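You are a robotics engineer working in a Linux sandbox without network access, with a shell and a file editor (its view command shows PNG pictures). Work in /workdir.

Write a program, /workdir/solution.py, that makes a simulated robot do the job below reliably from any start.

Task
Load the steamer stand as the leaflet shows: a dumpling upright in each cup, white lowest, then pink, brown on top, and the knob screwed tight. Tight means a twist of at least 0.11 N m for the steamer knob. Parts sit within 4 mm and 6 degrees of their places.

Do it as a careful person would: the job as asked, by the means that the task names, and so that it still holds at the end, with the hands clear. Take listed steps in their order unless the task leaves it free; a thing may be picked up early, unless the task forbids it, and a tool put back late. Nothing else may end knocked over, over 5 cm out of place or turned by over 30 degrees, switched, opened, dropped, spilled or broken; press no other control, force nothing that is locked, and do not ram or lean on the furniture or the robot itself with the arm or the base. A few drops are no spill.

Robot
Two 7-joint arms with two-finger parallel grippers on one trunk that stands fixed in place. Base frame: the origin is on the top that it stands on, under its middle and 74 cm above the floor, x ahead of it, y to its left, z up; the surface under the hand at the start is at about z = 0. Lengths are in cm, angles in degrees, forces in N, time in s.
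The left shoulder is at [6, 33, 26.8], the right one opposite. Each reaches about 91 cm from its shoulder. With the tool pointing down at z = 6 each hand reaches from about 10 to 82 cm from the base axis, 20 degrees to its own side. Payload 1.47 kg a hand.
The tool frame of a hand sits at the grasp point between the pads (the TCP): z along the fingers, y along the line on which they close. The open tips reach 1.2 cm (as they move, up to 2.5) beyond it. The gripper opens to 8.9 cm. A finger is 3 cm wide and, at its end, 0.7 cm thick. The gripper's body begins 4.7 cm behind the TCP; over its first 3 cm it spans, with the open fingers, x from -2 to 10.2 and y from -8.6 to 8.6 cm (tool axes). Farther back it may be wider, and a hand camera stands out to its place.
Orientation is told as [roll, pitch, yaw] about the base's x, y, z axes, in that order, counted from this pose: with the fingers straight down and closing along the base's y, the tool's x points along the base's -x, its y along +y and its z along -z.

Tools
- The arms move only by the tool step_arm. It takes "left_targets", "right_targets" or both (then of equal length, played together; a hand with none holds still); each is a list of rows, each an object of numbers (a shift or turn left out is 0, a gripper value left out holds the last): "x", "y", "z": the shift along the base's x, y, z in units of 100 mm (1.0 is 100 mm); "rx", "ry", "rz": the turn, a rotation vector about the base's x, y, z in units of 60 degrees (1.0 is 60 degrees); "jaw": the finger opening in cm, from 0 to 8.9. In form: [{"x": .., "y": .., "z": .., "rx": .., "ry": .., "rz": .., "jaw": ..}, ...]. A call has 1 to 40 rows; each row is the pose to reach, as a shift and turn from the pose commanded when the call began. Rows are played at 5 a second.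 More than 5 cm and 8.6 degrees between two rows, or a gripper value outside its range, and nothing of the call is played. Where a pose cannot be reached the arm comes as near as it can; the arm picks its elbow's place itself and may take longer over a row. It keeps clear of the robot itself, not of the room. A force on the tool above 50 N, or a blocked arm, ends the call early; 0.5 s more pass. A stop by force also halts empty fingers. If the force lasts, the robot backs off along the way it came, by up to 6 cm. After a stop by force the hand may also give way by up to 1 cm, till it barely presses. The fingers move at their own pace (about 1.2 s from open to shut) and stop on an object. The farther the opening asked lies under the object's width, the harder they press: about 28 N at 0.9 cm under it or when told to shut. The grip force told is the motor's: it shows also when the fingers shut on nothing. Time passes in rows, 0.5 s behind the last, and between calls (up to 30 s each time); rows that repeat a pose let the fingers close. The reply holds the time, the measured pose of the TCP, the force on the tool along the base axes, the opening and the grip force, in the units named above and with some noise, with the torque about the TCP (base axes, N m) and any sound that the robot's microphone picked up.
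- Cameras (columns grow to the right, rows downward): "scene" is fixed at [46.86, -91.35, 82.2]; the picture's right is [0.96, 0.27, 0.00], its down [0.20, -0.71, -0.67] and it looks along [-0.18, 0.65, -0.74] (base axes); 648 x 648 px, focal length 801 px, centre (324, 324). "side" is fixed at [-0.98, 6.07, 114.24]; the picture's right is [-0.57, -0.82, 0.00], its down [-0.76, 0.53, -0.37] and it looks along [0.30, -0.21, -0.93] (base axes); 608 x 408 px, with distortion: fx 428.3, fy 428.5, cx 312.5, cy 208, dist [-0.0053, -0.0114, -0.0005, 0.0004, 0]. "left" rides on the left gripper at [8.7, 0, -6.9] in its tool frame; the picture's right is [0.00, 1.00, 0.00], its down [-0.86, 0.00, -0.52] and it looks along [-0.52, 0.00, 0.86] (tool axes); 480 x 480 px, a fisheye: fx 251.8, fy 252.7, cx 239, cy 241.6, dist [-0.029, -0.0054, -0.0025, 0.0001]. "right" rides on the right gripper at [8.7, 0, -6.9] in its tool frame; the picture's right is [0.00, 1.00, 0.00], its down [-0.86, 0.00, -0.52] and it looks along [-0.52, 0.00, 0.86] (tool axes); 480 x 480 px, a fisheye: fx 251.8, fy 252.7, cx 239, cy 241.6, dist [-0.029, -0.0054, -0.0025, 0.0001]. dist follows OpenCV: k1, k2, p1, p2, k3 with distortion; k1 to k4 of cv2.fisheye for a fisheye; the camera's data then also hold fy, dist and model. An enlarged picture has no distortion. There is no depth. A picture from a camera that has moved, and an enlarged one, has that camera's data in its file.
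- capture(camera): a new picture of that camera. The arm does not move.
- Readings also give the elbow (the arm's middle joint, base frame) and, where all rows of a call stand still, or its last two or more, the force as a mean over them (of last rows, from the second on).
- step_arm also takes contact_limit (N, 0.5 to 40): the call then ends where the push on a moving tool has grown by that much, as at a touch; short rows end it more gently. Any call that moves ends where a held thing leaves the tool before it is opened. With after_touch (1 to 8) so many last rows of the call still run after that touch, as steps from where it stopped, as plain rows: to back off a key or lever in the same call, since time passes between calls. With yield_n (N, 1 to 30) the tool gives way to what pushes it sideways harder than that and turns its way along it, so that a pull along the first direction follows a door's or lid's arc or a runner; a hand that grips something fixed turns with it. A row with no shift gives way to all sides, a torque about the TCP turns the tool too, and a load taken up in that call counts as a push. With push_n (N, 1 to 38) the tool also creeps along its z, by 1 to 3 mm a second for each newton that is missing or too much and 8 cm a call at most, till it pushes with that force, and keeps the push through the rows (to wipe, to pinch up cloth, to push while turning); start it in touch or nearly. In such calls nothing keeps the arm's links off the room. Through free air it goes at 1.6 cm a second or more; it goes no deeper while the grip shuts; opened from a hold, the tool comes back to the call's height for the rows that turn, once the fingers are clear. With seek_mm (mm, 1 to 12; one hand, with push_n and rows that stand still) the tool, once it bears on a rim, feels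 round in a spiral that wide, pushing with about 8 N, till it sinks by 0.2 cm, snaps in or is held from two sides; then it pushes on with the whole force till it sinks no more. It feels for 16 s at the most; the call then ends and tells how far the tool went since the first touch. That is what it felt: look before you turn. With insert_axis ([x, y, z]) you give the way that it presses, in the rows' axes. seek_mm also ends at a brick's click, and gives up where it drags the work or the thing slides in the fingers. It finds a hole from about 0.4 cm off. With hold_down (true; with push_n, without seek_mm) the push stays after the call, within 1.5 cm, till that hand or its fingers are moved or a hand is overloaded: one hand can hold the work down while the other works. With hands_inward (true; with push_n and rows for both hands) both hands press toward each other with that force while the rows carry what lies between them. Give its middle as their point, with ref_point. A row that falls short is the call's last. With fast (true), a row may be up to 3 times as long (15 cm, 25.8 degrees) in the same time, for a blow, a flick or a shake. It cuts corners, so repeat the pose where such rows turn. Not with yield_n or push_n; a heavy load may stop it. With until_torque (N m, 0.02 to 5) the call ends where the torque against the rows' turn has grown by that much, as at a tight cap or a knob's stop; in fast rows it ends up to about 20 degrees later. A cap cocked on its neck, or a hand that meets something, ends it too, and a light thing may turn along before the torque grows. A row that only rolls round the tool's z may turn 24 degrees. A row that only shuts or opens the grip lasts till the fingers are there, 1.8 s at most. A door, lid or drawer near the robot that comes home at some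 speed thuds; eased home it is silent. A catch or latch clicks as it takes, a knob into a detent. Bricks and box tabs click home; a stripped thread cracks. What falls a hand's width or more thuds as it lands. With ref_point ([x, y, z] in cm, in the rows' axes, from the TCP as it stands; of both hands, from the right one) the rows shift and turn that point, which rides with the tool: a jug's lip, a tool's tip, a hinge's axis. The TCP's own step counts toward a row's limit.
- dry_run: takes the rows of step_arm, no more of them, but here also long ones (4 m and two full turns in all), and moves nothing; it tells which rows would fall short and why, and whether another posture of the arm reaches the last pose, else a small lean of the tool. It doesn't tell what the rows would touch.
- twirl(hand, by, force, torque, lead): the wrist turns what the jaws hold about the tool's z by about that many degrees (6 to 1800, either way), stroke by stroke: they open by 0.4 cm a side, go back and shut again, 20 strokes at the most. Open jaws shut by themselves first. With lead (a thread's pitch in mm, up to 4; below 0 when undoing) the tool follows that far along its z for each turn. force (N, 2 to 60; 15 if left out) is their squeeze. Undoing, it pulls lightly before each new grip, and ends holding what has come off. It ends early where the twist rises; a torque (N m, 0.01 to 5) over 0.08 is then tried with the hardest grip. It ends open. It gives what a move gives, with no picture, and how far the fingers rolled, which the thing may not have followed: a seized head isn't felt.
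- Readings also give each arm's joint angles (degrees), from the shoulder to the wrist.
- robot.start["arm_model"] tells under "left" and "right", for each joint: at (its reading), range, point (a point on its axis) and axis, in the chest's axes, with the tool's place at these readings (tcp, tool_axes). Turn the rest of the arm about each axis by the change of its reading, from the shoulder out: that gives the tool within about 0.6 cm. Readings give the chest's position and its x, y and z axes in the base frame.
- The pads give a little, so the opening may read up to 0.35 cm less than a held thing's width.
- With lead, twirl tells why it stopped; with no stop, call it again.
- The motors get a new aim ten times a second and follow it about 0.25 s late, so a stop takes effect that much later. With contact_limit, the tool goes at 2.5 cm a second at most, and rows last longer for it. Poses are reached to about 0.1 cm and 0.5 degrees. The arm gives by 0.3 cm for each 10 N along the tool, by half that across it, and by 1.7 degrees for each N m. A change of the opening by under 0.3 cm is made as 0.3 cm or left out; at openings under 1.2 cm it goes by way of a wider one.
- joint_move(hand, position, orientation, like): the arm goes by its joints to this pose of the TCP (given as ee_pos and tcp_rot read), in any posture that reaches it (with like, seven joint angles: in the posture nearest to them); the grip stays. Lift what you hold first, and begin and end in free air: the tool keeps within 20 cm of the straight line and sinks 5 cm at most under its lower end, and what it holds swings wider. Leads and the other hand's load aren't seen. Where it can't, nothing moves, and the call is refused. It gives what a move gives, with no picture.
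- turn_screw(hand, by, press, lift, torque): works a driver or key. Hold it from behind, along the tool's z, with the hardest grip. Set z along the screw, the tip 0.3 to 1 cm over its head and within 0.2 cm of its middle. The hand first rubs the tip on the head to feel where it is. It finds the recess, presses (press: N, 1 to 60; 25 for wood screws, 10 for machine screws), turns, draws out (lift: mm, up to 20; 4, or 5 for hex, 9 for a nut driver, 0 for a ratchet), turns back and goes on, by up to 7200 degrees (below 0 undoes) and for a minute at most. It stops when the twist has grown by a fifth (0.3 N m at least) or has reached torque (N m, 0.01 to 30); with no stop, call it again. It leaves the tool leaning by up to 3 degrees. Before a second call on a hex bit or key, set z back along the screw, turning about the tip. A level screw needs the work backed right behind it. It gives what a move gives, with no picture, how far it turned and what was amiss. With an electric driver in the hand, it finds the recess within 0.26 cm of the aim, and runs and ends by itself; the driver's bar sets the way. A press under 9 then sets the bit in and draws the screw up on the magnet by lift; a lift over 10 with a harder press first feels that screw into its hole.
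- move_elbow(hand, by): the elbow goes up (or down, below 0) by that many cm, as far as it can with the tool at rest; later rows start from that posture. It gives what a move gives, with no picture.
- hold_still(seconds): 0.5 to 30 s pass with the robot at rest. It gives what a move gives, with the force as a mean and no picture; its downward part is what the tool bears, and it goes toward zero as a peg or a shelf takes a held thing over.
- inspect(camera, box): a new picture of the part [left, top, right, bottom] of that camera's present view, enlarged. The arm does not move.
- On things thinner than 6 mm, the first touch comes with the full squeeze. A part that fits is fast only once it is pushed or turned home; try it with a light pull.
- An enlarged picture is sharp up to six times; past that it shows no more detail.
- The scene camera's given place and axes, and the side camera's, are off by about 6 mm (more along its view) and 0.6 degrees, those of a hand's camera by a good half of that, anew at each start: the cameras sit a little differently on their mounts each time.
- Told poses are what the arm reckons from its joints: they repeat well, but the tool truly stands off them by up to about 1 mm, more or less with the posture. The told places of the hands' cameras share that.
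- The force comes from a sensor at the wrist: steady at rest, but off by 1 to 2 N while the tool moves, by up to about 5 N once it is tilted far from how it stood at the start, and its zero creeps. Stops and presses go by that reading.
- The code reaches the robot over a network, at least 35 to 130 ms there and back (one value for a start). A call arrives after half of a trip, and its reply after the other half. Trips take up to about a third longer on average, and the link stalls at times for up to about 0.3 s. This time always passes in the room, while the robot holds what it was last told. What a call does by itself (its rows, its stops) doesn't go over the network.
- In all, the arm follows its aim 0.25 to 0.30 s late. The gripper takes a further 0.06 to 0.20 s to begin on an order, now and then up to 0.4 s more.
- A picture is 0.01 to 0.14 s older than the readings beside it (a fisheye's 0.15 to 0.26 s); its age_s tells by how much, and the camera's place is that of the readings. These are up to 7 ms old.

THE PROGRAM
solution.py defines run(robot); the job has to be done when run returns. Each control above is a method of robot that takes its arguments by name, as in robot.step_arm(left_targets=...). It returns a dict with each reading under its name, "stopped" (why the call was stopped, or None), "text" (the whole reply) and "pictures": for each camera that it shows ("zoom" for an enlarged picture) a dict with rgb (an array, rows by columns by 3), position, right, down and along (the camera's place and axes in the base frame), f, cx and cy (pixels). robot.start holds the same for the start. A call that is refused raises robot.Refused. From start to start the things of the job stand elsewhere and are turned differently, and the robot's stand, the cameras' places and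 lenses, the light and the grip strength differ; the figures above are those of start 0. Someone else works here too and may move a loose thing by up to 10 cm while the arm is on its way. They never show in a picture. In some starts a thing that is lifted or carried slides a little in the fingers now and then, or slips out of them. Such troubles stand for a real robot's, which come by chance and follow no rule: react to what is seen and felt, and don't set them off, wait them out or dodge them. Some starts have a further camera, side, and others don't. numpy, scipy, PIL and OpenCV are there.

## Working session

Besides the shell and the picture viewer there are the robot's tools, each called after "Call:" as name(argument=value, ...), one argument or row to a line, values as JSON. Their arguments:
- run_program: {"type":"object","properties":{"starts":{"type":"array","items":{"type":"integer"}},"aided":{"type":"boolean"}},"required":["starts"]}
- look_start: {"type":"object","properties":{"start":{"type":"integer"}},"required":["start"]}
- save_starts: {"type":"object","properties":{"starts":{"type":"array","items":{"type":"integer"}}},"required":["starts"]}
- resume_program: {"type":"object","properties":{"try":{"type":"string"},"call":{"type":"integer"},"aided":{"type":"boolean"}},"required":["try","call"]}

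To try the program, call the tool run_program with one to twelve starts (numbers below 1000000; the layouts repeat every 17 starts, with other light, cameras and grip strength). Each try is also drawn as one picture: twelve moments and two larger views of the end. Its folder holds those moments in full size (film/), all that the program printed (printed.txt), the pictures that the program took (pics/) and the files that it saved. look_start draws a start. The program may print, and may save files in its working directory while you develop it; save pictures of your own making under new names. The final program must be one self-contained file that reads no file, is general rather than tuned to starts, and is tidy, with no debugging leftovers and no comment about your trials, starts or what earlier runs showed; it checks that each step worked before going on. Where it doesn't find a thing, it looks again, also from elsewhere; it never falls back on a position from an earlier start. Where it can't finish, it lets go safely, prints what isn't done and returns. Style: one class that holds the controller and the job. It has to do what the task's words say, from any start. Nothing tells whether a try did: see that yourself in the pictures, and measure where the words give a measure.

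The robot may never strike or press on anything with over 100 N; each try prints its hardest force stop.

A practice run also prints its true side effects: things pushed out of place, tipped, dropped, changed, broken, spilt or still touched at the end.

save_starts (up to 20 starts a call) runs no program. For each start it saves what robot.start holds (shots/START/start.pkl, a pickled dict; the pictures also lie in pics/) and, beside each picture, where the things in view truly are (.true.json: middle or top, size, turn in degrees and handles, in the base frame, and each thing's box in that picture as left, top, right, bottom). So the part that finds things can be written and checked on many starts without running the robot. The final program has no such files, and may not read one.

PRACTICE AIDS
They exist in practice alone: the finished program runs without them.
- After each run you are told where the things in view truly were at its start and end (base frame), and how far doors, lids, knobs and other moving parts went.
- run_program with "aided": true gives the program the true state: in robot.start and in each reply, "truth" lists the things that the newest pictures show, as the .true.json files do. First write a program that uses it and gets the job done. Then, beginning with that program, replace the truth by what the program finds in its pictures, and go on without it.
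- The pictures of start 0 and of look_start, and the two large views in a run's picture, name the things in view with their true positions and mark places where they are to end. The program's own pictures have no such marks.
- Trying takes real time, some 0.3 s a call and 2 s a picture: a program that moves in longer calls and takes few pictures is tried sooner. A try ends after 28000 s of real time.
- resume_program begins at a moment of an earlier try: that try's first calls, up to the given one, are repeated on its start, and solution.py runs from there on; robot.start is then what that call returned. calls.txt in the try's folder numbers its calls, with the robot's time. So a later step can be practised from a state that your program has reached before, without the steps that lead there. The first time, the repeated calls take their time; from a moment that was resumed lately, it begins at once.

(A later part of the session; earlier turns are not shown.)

View /tmp/v.png

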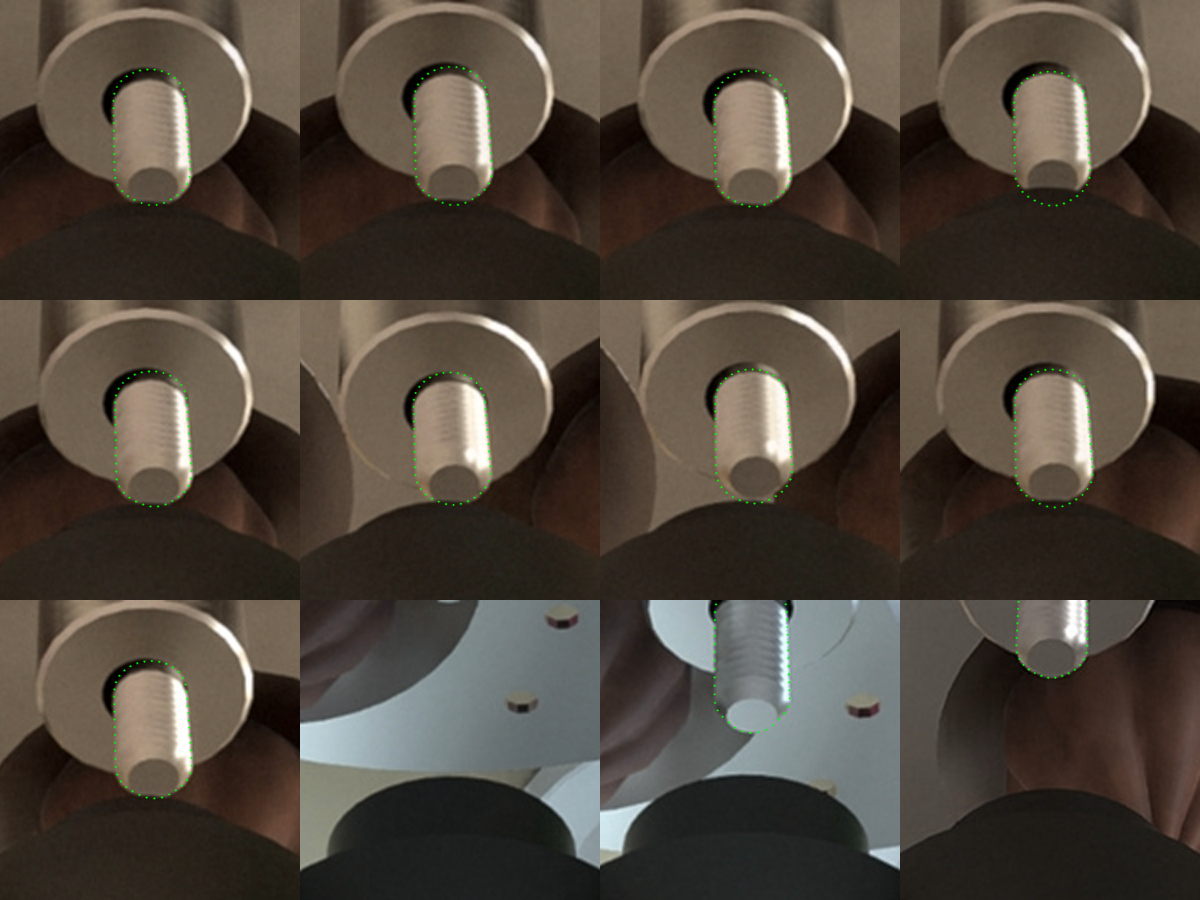

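```bash
cd /workdir && ls src dev && wc -l src/*.py && cat src/10_head.py
```

```text
dev:
a1.py
a2.py
aid.py
base.py
build.sh
dbg.py
e1.py
e10.py
e11.py
e12.py
e13.py
e14.py
e15.py
e2.py
e3.py
e4.py
e5.py
e6.py
e7.py
e8.py
e9.py
fake.py
kin.py
lib.py
m1.png
m2.png
m3.png
montage.py
mount0.pkl
mount1.pkl
mount10.pkl
mount12.pkl
mount2.pkl
mount3.pkl
mount4.pkl
mount5.pkl
mount6.pkl
mount7.pkl
mount8.pkl
mount9.pkl
old_job.py
replay.py
show.py
sub.py
t1.py
t10.py
t11.py
t12.py
t13.py
t14.py
t15.py
t16.py
t17.py
t18.py
t19.py
t2.py
t20.py
t21.py
t3.py
t4.py
t5.py
t6.py
t7.py
t8.py
t9.py
v1.py
v10.py
v2.py
v3.py
v4.py
v5.py
v6.py
v7.py
v8.py
v9.py
vo.py
world.py
world0.pkl
world1.pkl
world10.pkl
world12.pkl
world2.pkl
world3.pkl
world4.pkl
world5.pkl
world6.pkl
world7.pkl
world8.pkl
world9.pkl

src:
10_head.py
20_vision.py
30_class.py
40_kin.py
50_plan.py
60_move.py
70_look.py
80_map.py
90_job.py
  193 src/10_head.py
  162 src/20_vision.py
   24 src/30_class.py
  107 src/40_kin.py
  191 src/50_plan.py
   96 src/60_move.py
  202 src/70_look.py
  134 src/80_map.py
  403 src/90_job.py
 1512 total
"""Load the steamer stand: three plates, four dumplings on each, then the knob.

Lengths are in cm and angles in degrees, in the robot's base frame. The right arm does the work
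and its hand camera does the looking; the left arm keeps out of the way.
"""
import cv2
import numpy as np
from scipy.optimize import least_squares
from scipy.spatial.transform import Rotation

UP = np.array([0.0, 0.0, 1.0])
TOOL_DOWN = np.diag([-1.0, 1.0, -1.0])

# The parts. Heights count from a part's foot; profiles are rows of (height, radius).
FOOT_RADIUS, FOOT_TOP, COLLAR_TOP, ROD_RADIUS, ROD_TOP = 6.2, 0.35, 1.2, 0.3, 16.2
PLATE_RADIUS, DECK, HUB_RADIUS, HUB_TOP = 7.8, 1.4, 0.9, 4.6
CUP_CIRCLE, CUP_RADIUS, CUP_FLOOR = 4.7, 2.7, 0.2
KNOB_SEAT = COLLAR_TOP + 3 * HUB_TOP
DUMPLING = np.array([(0.0, 1.13), (0.33, 1.56), (0.85, 1.74), (1.55, 1.73), (2.3, 1.32), (2.93, 0.58), (3.5, 0.08)])
KNOB = np.array([(0.0, 0.9), (0.55, 0.9), (0.97, 1.5), (2.2, 1.5), (2.6, 1.2)])
ROD_END = np.array([(0.0, 0.3), (1.03, 0.3), (1.2, 0.19)])
COLOURS = ("white", "pink", "brown")
PROFILES = {"knob": KNOB, "rod": ROD_END, **{colour: DUMPLING for colour in COLOURS}}
# Small things: the height of their middle, the tilts that they lie at when toppled, the tilt that they stand up from.
MIDDLE, TOPPLED, RIGHTING = 1.4, {"knob": (90, 180), **{colour: (137,) for colour in COLOURS}}, 30
# Finger openings: to come round a thing, to hold it, to let it go, and the range that it holds them at.
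JAWS = {"plate": (3.6, 0.0, 3.2, (1.3, 2.1)), "stand": (3.0, 0.0, 3.0, (0.2, 1.0)), "knob": (4.4, 0.0, 4.0, (2.3, 3.4)),
        **{colour: (4.6, 2.55, 3.8, (2.4, 3.6)) for colour in COLOURS}}
AZIMUTHS = np.arange(0, 360, 10.0)
# Grips, best first: the hand's lean, a height on the thing's axis, the tool's x and z there, and a cost.
DUMPLING_GRIPS = [(tilt, height, 0.85, 2.45, cost) for tilt, height, cost in (
    (20, 0.85, 0), (14, 0.85, 0), (27, 0.85, 0.5), (33, 0.85, 1), (14, 1.1, 4))]
GRIPS = {"plate": [(37, 4.05, -0.3, 1.0, 0)], "stand": [(25, ROD_TOP - 2.5, 0, 1.0, 0)],
         "knob": [(tilt, 1.0, 0, 2.45, tilt / 20) for tilt in (0, 12, 24, 33)], **{colour: DUMPLING_GRIPS for colour in COLOURS}}
# How far the hand can lean at the table: away from its camera, and toward it.
LEANS = (-62, -54, -44, -30, -15, 0, 15, 30, 37, 43)
# The knob is run down in strokes, then tightened to a twist (N m) under a push (N) that keeps the stand still.
STROKE, TWIST, PUSH = 90.0, 0.22, 13.0

# Colours are logarithmic (brightness, red - green, yellow - blue) and count from the table's.
OPPONENT = np.array([[1, 1, 1], [4, -4, 0], [2, 2, -4]], np.float32).T / 3
TONES = {"white": (0.13, -0.06, -0.1), "pink": (-0.33, 0.72, -0.06), "brown": (-0.8, 0.28, 0.14),
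         "knob": (-0.8, -0.06, -0.2)}
TONE_SPREAD = np.array([0.3, 0.07, 0.05])

# The surroundings.
TRAY_HALF, TRAY_CORNER, TRAY_RIM, TRAY_FLOOR = np.array([14.0, 10.5]), 2.0, (1.0, 1.4), 0.4
LEAFLET_WIDTH, LEAFLET_RISE = 43.0, np.array([15.0, 0.0, 26.0])
COUNTER_TOP, COUNTER_SLAB, COUNTER_GAP = 16.7, 3.1, 2.0
MAST = [((-12, -3.5, 0), (8.5, 3.5, 12)), ((-60, -3, 0), (2.5, 3, 130))]
# The solid parts of an arm's base, as upright cylinders (ahead of its axis, radius, bottom, top).
PEDESTAL = np.array([(0, 6.4, -9, 3.3), (1.8, 6.4, 3.3, 8.9), (1.1, 6.0, 8.9, 20), (-7, 3.5, -9, 8)])
MAP_PITCH = 0.2
PARKED = np.array([-35.0, -30, 0, 120, 0, 90, 0])

# Arm links as rows of balls, with all joints at zero, from the shoulder:
# (link, first centre, last centre, first radius, last radius, count).
LINKS = [
    (0, (0, 0, -24), (0, 0, -13), 5.9, 5.8, 5),
    (0, (0, 0, -30), (0, 0, -30), 7.4, 7.4, 1),
    (0, (-7, 0, -22), (-7, 0, -22), 3.5, 3.5, 1),
    (1, (0, 0, -10), (0, 0, 0), 4.8, 5.2, 4),
    (2, (0, 7.5, 0), (0, 7, 13), 5.0, 4.8, 4),
    (2, (0, 2, 13.5), (0, 0, 18), 5.0, 4.9, 2),
    (3, (0, 0, 21), (5.25, 0, 29.3), 4.9, 5.2, 3),
    (4, (5.25, -7, 29.3), (-2.5, -6, 39), 4.6, 4.6, 4),
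    (4, (-2.5, -1, 41), (-2.5, 0, 46), 4.8, 4.6, 2),
    (5, (-2.5, 0, 49), (-2.5, -6, 56), 4.5, 3.6, 3),
    (5, (-2.5, -6.5, 59.5), (-2.5, -5.5, 63.55), 3.4, 4.2, 2),
    (6, (-2.5, 0, 63.55), (-10.1, 0, 62), 4.6, 4.8, 3),
    (6, (-10.1, 0, 65), (-10.1, 0, 71), 4.2, 4.0, 3),
]
# Hand body, side box, camera and its bracket as rows of balls in the tool frame.
HAND_BODY = [
    ((0.3, -3, -6.9), (0.3, 3, -6.9), 2.5, 2.5, 4),
    ((-1.5, -4, -5.3), (-1.5, 4, -5.3), 0.6, 0.6, 7),
    ((0.3, -2.3, -10), (0.3, 2.3, -10), 3.1, 3.1, 3),
    ((0, -1.4, -13.5), (0, 1.4, -13.5), 3.8, 3.8, 2),
    ((0, -4.3, -16.5), (0, -4.3, -16.5), 1.4, 1.4, 1),
    ((-4.9, -2, -8.8), (-4.9, 2, -8.8), 0.9, 0.9, 5),
    ((-4.7, -1.6, -11.1), (-4.7, 1.6, -11.1), 1.3, 1.3, 3),
    ((4.2, 0, -11.9), (7.4, 0, -9.7), 0.9, 0.9, 4),
    ((9.2, 0, -8.2), (9.2, 0, -8.2), 2.2, 2.2, 1),
]


def unit(v):
    v = np.asarray(v, float)
    return v / np.maximum(np.linalg.norm(v, axis=-1, keepdims=True), 1e-12)


def turn(axis, degrees):
    """Rotation matrices about base axis 0, 1 or 2."""
    a = np.radians(np.asarray(degrees, float))
    i, j = (axis + 1) % 3, (axis + 2) % 3
    m = np.zeros(a.shape + (3, 3))
    m[..., axis, axis] = 1
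    m[..., i, i] = m[..., j, j] = np.cos(a)
    m[..., j, i] = np.sin(a)
    m[..., i, j] = -np.sin(a)
    return m


def spun(vector):
    """Rotation matrix of a rotation vector."""
    return Rotation.from_rotvec(vector, degrees=True).as_matrix()


def heading(v):
    return np.degrees(np.arctan2(v[1], v[0]))


def tilt_of(rot):
    return np.degrees(np.arccos(np.clip(rot[..., 2, 2], -1, 1)))


def apart(a, b):
    """Distance of two points as seen from above."""
    return np.hypot(a[0] - b[0], a[1] - b[1])


def middle(thing):
    return thing["place"] + MIDDLE * thing["rot"][:, 2]


def underside(kind, rot):
    """Height of a thing's lowest point, counted from its foot."""
    if kind not in PROFILES:
        return 0.0
    heights, radii = PROFILES[kind].T
    return (heights * rot[2, 2] - radii * np.hypot(*rot[:2, 2])).min()


def resting(kind, spot, rot):
    """The foot of a thing with these axes that rests on a spot, its middle above it."""
    return spot - MIDDLE * rot[:, 2] * [1, 1, 0] - underside(kind, rot) * UP


def spot_under(thing):
    return np.r_[middle(thing)[:2], thing["place"][2] + underside(thing["kind"], thing["rot"])]


def pivots(pivot, *turns):
    """Rows of shift and turn for turns (axis, degrees) about a point, which counts from a thing's foot."""
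    return [np.r_[np.cross(pivot, axis * np.radians(size)), axis * size] for axis, size in turns]


def leaning(azimuth, tilt):
    """Tool pointing down, its camera toward azimuth, the hand leaning that way by tilt."""
    return turn(2, np.asarray(azimuth) - 180) @ turn(1, -np.asarray(tilt)) @ TOOL_DOWN


def wrap(angle, period=360.0):
    return (angle + period / 2) % period - period / 2


def ring(radius, angles, z=0.0):
    a = np.radians(np.asarray(angles, float))
    return np.stack([radius * np.cos(a), radius * np.sin(a), z + 0 * a], -1)


def balls(first, last, r_first, r_last, count):
    return np.linspace([*first, r_first], [*last, r_last], count)


def outside(side, above):
    """Distance from a prism, given the distances beyond its side and beyond its ends."""
    return np.hypot(np.maximum(side, 0), np.maximum(above, 0)) + np.minimum(np.maximum(side, above), 0)


def crowding(gap, plenty):
    """Cost of a gap: none when it is plenty, forbidding when there is none."""
    return 2 * np.clip(1 - gap / plenty, 0, 1) ** 2 + 99 * (gap < 0)


def fingertip(opening):
    """How far the fingertips reach beyond the TCP at this opening."""
    return -3.0 + np.sqrt(5.5 ** 2 - (opening / 2 - 0.9) ** 2)


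def hand_balls(opening):
    """Balls (x, y, z, radius) that cover the hand, in the tool frame."""
    tip, rows = fingertip(opening), [balls(*row) for row in HAND_BODY]
    for s in (-1, 1):
        pad, back = s * (opening / 2 + 0.35), s * (opening / 2 + 0.75)
        rows += [balls((-1.25, pad, tip - 0.35), (1.25, pad, tip - 0.35), 0.38, 0.38, 5),
                 balls((-1.25, pad, tip - 1.2), (-1.25, pad, tip - 3.5), 0.4, 0.4, 3),
                 balls((1.25, pad, tip - 1.2), (1.25, pad, tip - 3.5), 0.4, 0.4, 3),
                 balls((0, back, tip - 1.5), (0, back, tip - 3.5), 0.8, 0.8, 3),
                 balls((0, back + s * 0.3, tip - 4.8), (0, back + s * 3.2, tip - 7.5), 1.4, 1.2, 3)]
    return np.vstack(rows)
```

```bash
cd /workdir && cat src/90_job.py
```

```text
    # ------------------------------------------------------------------ handling

    @staticmethod
    def grips(kind):
        """For each grip on an upright thing: the tool's axes at all azimuths, its foot in the tool frame, a cost."""
        return [(leaning(AZIMUTHS, tilt), np.array([x, 0, z]) - leaning(0, tilt).T @ UP * height, cost)
                for tilt, height, x, z, cost in GRIPS[kind]]

    def approaches(self, thing, slack=0.15, onward=lambda rots, offset: 0):
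        """Ways to come at a standing thing; onward tells what a grip costs where the thing is to go."""
        kind, rise, ways = thing["kind"], 7 * UP, []
        if kind in PROFILES and self.gap_to_pedestal(thing["place"] + 5 * UP) < 3.2:
            rise = rise + 4.5 * unit((thing["place"] - self.arm[self.hand]["points"][0]) * [1, 1, 0])
        for rots, offset, cost in self.grips(kind):
            there = self.stations(thing["place"], offset, rots, rise, JAWS[kind][0], kind, [thing], slack)
            cost += onward(rots, offset) if there else 0
            ways += [dict(way, cost=way["cost"] + cost) for way in there if cost < 99]
            if any(way["cost"] < 6 for way in ways):
                break
        return ways

    def hover(self, ways):
        """Go to the top of the best of these ways that the arm can get to."""
        for way in sorted(ways, key=lambda way: way["cost"] + np.linalg.norm(way["q"] - self.joints(self.hand)) / 400)[:4]:
            if self.travel(self.hand, way["q"]):
                self.settle()
                return way
        raise Setback("the arm finds no way there")

    def gripping(self, kind):
        """Whether the fingers feel as they do on this kind of thing."""
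        least, most = JAWS[kind][3]
        return least < self.opening(self.hand) < most and self.state[self.hand + "_grasp_force"] > 1.0

    def close_on(self, thing, way):
        """Bring the fingers down round a thing and close them."""
        goal = thing["place"] - way["rot"] @ way["offset"]
        if self.glide(goal, way["rot"], pace=0.5, rest=1, contact_limit=4):
            raise Setback("the fingers met something on their way to the %s" % thing["kind"])
        self.set_jaw(JAWS[thing["kind"]][1])
        self.note("gripped", thing)
        if not self.gripping(thing["kind"]):
            raise Setback("the fingers did not get hold of the %s" % thing["kind"])

    def fetch(self, things, plan):
        """Take the one of these things that is nearest to the stand, along a way that plan(thing, slack) offers."""
        if not things:
            raise Setback("the next part is not in sight")
        self.set_jaw(JAWS[things[0]["kind"]][0])
        for slack in (0.15, -0.35):
            for thing in sorted(things, key=lambda thing: apart(thing["place"], self.stand["place"])):
                for _ in range(3):
                    was, ways = thing["place"], plan(thing, slack)
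                    if not ways:
                        break
                    way = self.hover(ways)
                    self.locate(thing, reach=1.2)
                    if apart(was, thing["place"]) < 0.8:
                        self.pick(thing, way)
                        return thing
        raise Setback("the hand has no way to the %s" % things[0]["kind"])

    def pick(self, thing, way):
        """Take a thing from the top of a way to it."""
        self.glide(thing["place"] - way["rot"] @ way["offset"] + way["rise"] / 2, way["rot"], rest=3)
        self.locate(thing, reach=0.4)
        self.close_on(thing, way)
        tool, axes = self.pose(self.hand)
        thing["in_hand"] = (thing["place"] - tool) @ axes, axes.T @ thing["rot"]
        self.held = thing
        self.check_held(standing=True)
        self.shift(way["rise"] / 10, pace=0.2)
        self.shift(way["rise"] * 0.9, pace=1.2, rest=2)
        self.check_held()

    def locate(self, thing, view=None, reach=1.0):
        if not self.measure(thing, view, reach, (-3, 0, 3) if thing["kind"] == "plate" else (0,)):
            raise Setback("the %s is not where it was" % thing["kind"])

    def check_held(self, view=None, standing=False):
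        if not (self.gripping(self.held["kind"]) and self.measure_held(view, standing)):
            raise Setback("the %s has slipped in the fingers" % self.held["kind"])

    def carrying(self, foot, rise, yaws=AZIMUTHS, slack=0.15):
        """Ways to set the held thing down upright at foot, turned to one of the yaws."""
        (offset, rot), kind = self.held["in_hand"], self.held["kind"]
        return self.stations(foot, offset, turn(2, yaws) @ rot.T, rise * UP, JAWS[kind][2], kind, slack=slack)

    def hold_at(self, foot, yaw=None, **options):
        """Bring the held thing's foot to a place, upright, and turned to yaw if one is given."""
        offset, rot = self.held["in_hand"]
        now = self.pose(self.hand)[1] @ rot
        righted = Rotation.align_vectors(UP, now[:, 2])[0].as_matrix() @ now
        if yaw is not None:
            righted = turn(2, wrap(yaw - heading(righted[:, 0]), 90)) @ righted
        return self.glide(foot - righted @ rot.T @ offset, righted @ rot.T, **options)

    def held_pose(self):
        (tool, axes), (offset, rot) = self.pose(self.hand), self.held["in_hand"]
        return tool + axes @ offset, axes @ rot

    def let_go(self, foot):
        """Open the fingers; the thing is then taken to stand at foot."""
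        thing = self.held
        thing.update(place=foot, rot=turn(2, heading(self.held_pose()[1][:, 0])))
        self.held = None
        self.set_jaw(JAWS[thing["kind"]][2])

    def put_down(self):
        """Set the held thing upright on a free spot of the table."""
        radius = PLATE_RADIUS if self.held["kind"] == "plate" else 4.5
        spots = grid((24, 52), (-76, self.border), 1.5).reshape(-1, 3)
        cost = crowding(self.elbow_room(spots) - radius - 0.5, 3) + np.linalg.norm(spots - self.pose(self.hand)[0], axis=1) / 40
        if self.tray:
            cost += 99 * (self.outside_tray(spots) < 0)
        for k in np.argsort(cost)[:60:6]:
            ways = self.carrying(spots[k], 6) if cost[k] < 99 else []
            if ways:
                self.hover(ways)
                self.check_held()
                if not self.hold_at(spots[k] + 0.1 * UP, pace=0.4, rest=1, contact_limit=3) or self.held_pose()[0][2] < 0.6:
                    self.let_go(spots[k])
                    self.shift(6 * UP, pace=1.2)
                    return
                self.shift(6 * UP, pace=1.2)
        raise Setback("no free spot was found for the %s" % self.held["kind"])

    def top(self):
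        return self.plates[-1] if self.plates else self.stand

    def stack(self):
        return [thing for thing in self.things if "tier" in thing]

    def measure_stack(self, view=None):
        """Look at the top of the stack and bring the poses of all its parts up to date."""
        top = self.top()
        was, faced = top["place"], heading(top["rot"][:, 0])
        if not self.measure(top, view, 0.8):
            raise Setback("the stand is not where it was")
        top["place"][2] = was[2]
        self.shift_stack(was, top["place"], wrap(heading(top["rot"][:, 0]) - faced), but=top)

    # ------------------------------------------------------------------ the job

    def make_room(self):
        """Set the stand a little aside if a plate on it would meet the arm's base or a loose thing."""
        here = self.stand["place"]
        if self.elbow_room(here, self.stack()) > PLATE_RADIUS + 0.6:
            return
        spots = here + grid((-4, 4.1), (-4, 4.1), 0.25).reshape(-1, 3)
        shifts = np.linalg.norm(spots - here, axis=1)
        merit = np.minimum(self.elbow_room(spots, self.stack()), PLATE_RADIUS + 1.4) - 0.3 * shifts - 99 * (shifts > 4)
        aside = spots[merit.argmax()] - here
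        (rots, offset, _), opening = self.grips("stand")[0], JAWS["stand"][0]
        self.set_jaw(opening)
        way = self.hover(self.stations(here, offset, rots, 6 * UP + aside / 2, opening, "stand", [self.stand]))
        self.measure_stack()
        self.glide(self.stand["place"] - way["rot"] @ offset + 5 * UP, way["rot"])
        self.close_on(self.stand, way)
        start = self.pose(self.hand)[0]
        self.shift(0.3 * UP)
        self.shift(aside, pace=0.4, contact_limit=8)
        self.shift(-0.3 * UP, rest=1)
        self.shift_stack(self.stand["place"], self.stand["place"] + self.pose(self.hand)[0] - start, 0)
        self.set_jaw(opening)
        self.shift(6 * UP, rest=2)
        self.measure_stack()

    def carry_off(self):
        """Set small things farther away if the growing stack would keep the hand from them."""
        for thing in [thing for thing in self.things if thing["kind"] in PROFILES and "tier" not in thing]:
            tier = COLOURS.index(thing["kind"]) if thing["kind"] in COLOURS else len(COLOURS) - 1
            if tier < len(self.plates) or apart(thing["place"], self.stand["place"]) > 20:
                continue
            foot, present = self.stand["place"] + (COLLAR_TOP + tier * HUB_TOP) * UP, self.things
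            self.things = [thing, self.stand, dict(kind="plate", place=foot)] + [
                dict(kind=COLOURS[tier], place=foot + cup) for cup in ring(CUP_CIRCLE, range(0, 360, 45), CUP_FLOOR)]
            walled_in, self.things = not self.approaches(thing, 0.0), present
            if walled_in and self.approaches(thing, -0.35):
                self.fetch([thing], self.approaches)
                self.put_down()

    def add_plate(self):
        """Thread a plate onto the rod, its cups over those of the plate below, and lower it to its seat."""
        seat = COLLAR_TOP + len(self.plates) * HUB_TOP
        rise, (rots, offset, _) = ROD_TOP + 1.0 - seat, self.grips("plate")[0]
        onto = self.stations(self.stand["place"] + seat * UP, offset, rots, rise * UP, JAWS["plate"][2], "plate")

        def plan(plate, slack):
            ways = []
            for way in self.approaches(plate, slack):
                costs = [last["cost"] for last in onto if not self.plates or abs(wrap(heading(
                    (last["rot"] @ way["rot"].T @ plate["rot"])[:, 0]) - heading(self.top()["rot"][:, 0]), 90)) <= 5]
                if costs:
                    ways.append(dict(way, cost=way["cost"] + min(costs)))
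            return ways

        plate = self.fetch(self.loose("plate"), plan)
        yaws = heading(self.top()["rot"][:, 0]) + np.arange(0, 360, 90 if self.plates else 10)
        self.hover(self.carrying(self.stand["place"] + seat * UP, rise, yaws))
        for _ in range(3):
            view = self.capture()
            self.check_held(view)
            self.measure_stack(view)
            off = apart(plate["place"], self.stand["place"])
            self.hold_at(self.stand["place"] + (ROD_TOP + 0.7) * UP, yaws[0] if self.plates else None, rest=3)
            if off < 0.15:
                break
        for _ in range(4):
            self.shift((seat - 0.3 - self.held_pose()[0][2]) * UP, pace=0.5, contact_limit=5)
            self.note("down", plate, self.held_pose()[0])
            if self.held_pose()[0][2] < seat + 0.25:
                break
        else:
            raise Setback("the plate does not slide down the rod")
        self.let_go(self.stand["place"] + seat * UP)
        plate["tier"] = len(self.plates)
        self.plates.append(plate)
        self.shift(rise * UP, rest=2)
        self.measure_stack()

    def seat(self, cup):
        return self.top()["place"] + self.top()["rot"] @ CUPS[cup]

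    def add_dumpling(self, colour, cup):
        """Set a dumpling upright in a cup of the top plate."""
        rise, drop = ROD_TOP + 0.5 - self.seat(cup)[2], 0.55 * UP

        def plan(dumpling, slack):
            def onward(rots, offset):
                ways = self.stations(self.seat(cup) + drop, offset, rots, rise * UP, JAWS[colour][2], colour, [dumpling], -0.35)
                return ways[0]["cost"] if ways else 99

            return self.approaches(dumpling, slack, onward)

        dumpling = self.fetch(self.loose(colour), plan)
        self.hover(self.carrying(self.seat(cup) + drop, rise, slack=-0.5))
        self.measure_stack()
        self.hold_at(self.seat(cup) + 4 * UP, rest=2)
        self.check_held()
        self.measure_stack(self.capture())
        aim = self.seat(cup) + HELD_BIAS * np.cross(self.pose(self.hand)[1][:, 1], UP)
        self.hold_at(aim + 2 * UP)
        self.hold_at(aim + drop, pace=0.4, rest=1, contact_limit=4)
        self.note("lowered", dumpling, self.seat(cup), self.held_pose()[0])
        self.let_go(self.seat(cup))
        dumpling.update(tier=self.top()["tier"], cup=cup)
        self.shift(4 * UP, pace=1.0)
        self.shift((rise - 4) * UP, rest=2)
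        self.check_cup(dumpling)
        self.note("placed", dumpling, self.seat(cup))

    def check_cup(self, dumpling):
        """See that a dumpling stands in the middle of its cup; if not, it counts as loose again."""
        view = self.enlarge(self.top()["place"] + 2 * UP, PLATE_RADIUS + 0.8)
        self.measure_stack(view)
        found = self.measure(dumpling, view, 0.8)
        if not found or apart(dumpling["place"], self.seat(dumpling["cup"])) > 0.38:
            del dumpling["tier"], dumpling["cup"]
        if not found:
            raise Setback("a %s dumpling does not stand in its cup" % dumpling["kind"])

    def fill(self, colour):
        for _ in range(8):
            empty = {0, 1, 2, 3} - {thing["cup"] for thing in self.stack() if thing["kind"] == colour}
            if not empty:
                self.note("filled")
                return
            self.add_dumpling(colour, min(empty))
        raise Setback("the %s dumplings do not stay in their cups" % colour)

    def add_knob(self):
        """Set the knob on the end of the rod."""
        knob, rise = self.fetch(self.loose("knob"), self.approaches), 4.0
        self.hover(self.carrying(self.stand["place"] + KNOB_SEAT * UP, rise))
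        for _ in range(4):
            self.check_held()
            self.measure_stack(self.capture())
            off = apart(knob["place"], self.stand["place"])
            self.hold_at(self.stand["place"] + (ROD_TOP + 0.5) * UP, rest=3)
            if off > 0.12:
                continue
            self.shift(-1.6 * UP, pace=0.1, contact_limit=3)
            self.check_held()
            self.note("set on", knob, self.held_pose()[0])
            if knob["place"][2] < ROD_TOP - 0.3:
                self.let_go(np.r_[self.stand["place"][:2], knob["place"][2]])
                knob["tier"] = len(self.plates)
                self.shift(rise * UP, rest=2)
                return
            self.shift(1.5 * UP, rest=2)
        raise Setback("the knob does not go onto the rod")

    def stroking(self, knob):
        """Ways to come straight down on the knob that leave room for a stroke."""
        hand, opening, ways = self.hand, JAWS["knob"][0], []
        tool, (rots, offset, _) = hand_balls(opening), self.grips("knob")[0]
        for way in self.stations(knob["place"], offset, rots, 4 * UP, opening, "knob", [knob]):
            q = way["low"] + np.outer(np.linspace(0, STROKE, 7), np.eye(7)[6])
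            p = self.arm_balls(hand, q, tool)[0][:, -len(tool):]
            gap = np.minimum(self.arm_gap(hand, q, tool), (self.gap_to_room(p) - tool[:, 3]).min(1) - 1)
            cost = way["cost"] + (crowding(gap, 2.5) + self.awkwardness(hand, q) + 99 * (self.joint_room(hand, q) < 0)).max()
            if cost < 20:
                ways.append(dict(way, cost=cost))
        return ways

    def measure_knob(self, knob):
        """Bring the pose of the knob on the rod up to date; it is about as high as it was."""
        view = self.enlarge(knob["place"] + UP, 2.6)
        foot, _, support = self.fit(knob, [view], np.diag([0.1, 0.1, 0.5, 0, 0, 0])[:, :3], 0.5)
        self.note("measure", dict(knob, place=foot), view, support)
        if support < 0.45:
            del knob["tier"]
            raise Setback("the knob is not on the rod")
        knob["place"] = foot

    def screw_down(self, knob):
        """Run the knob down the thread stroke by stroke, then tighten it."""
        self.set_jaw(JAWS["knob"][0])
        way = self.hover(self.stroking(knob))
        self.measure_stack()
        snug = False
        for stroke in range(48):
            if stroke % 4 == 0 or snug:
                if stroke:
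                    self.measure_stack(self.capture())
                knob["place"] = np.r_[self.stand["place"][:2], knob["place"][2]]
                self.measure_knob(knob)
            self.close_on(knob, way)
            if snug and knob["place"][2] < KNOB_SEAT + 0.22 and self.tighten():
                break
            snug = self.step(self.rows(-0.03 * UP, -STROKE * UP, twist=9, rest=1), until_torque=0.1)
            self.note("stroke", knob, stroke)
            self.set_jaw(JAWS["knob"][2])
            self.glide(knob["place"] - way["rot"] @ way["offset"], way["rot"], twist=20, rest=1)
        else:
            raise Setback("the knob does not come tight")
        self.tight = True
        self.set_jaw(JAWS["knob"][0])
        self.shift(6 * UP, rest=2)

    def tighten(self):
        """Turn the gripped knob in small steps while pushing the stand down; True once the twist is reached."""
        slack, twists = self.state[self.hand + "_ft_torque"][2], []
        self.step([{}] * 8, push_n=PUSH, hold_down=True)
        while len(twists) < 20:
            self.step(self.rows(0 * UP, -3 * UP, rest=2))
            twists.append(self.state[self.hand + "_ft_torque"][2] - slack)
            if len(twists) > 1 and min(twists[-2:]) > TWIST:
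                self.note("tight", np.array(twists))
                return True
        self.note("not tight", np.array(twists))
        return False

    def get_bearings(self, scatter):
        """Map the table; the first time, also map the room and calibrate the camera."""
        self.travel("left", PARKED)
        views = self.survey(scatter)
        if self.border is None:
            self.map_room(views)
            self.map_things(views)
            self.clutter = 9.0
            self.calibrate()
            self.map_room(views)
        self.map_things(views)
        if self.border is None:
            self.fence_off()

    def back_off(self):
        """Get the hand clear and empty after a setback."""
        self.settle()
        if self.held is not None and not self.gripping(self.held["kind"]):
            self.things = [thing for thing in self.things if thing is not self.held]
            self.held = None
        if self.held is None:
            self.set_jaw(min(self.opening(self.hand) + 0.9, 8.9))
        place = self.pose(self.hand)[0]
        height = ROD_TOP + 6 if self.stand and apart(place, self.stand["place"]) < 11 else 11
        if place[2] < height:
            self.step(self.rows((height - place[2]) * UP, pace=1.0))
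        if self.held is not None:
            self.put_down()

    def work(self):
        for attempt in range(10):
            try:
                if attempt:
                    self.back_off()
                self.get_bearings(min(2.0 * attempt, 6))
                for tier, colour in enumerate(COLOURS):
                    if len(self.plates) == tier:
                        self.make_room()
                        self.carry_off()
                        self.add_plate()
                    if len(self.plates) == tier + 1:
                        self.fill(colour)
                if not any(thing["kind"] == "knob" for thing in self.stack()):
                    self.add_knob()
                self.screw_down(next(thing for thing in self.stack() if thing["kind"] == "knob"))
                return
            except (Setback, self.robot.Refused) as trouble:
                print("Setback: %s." % trouble)
```

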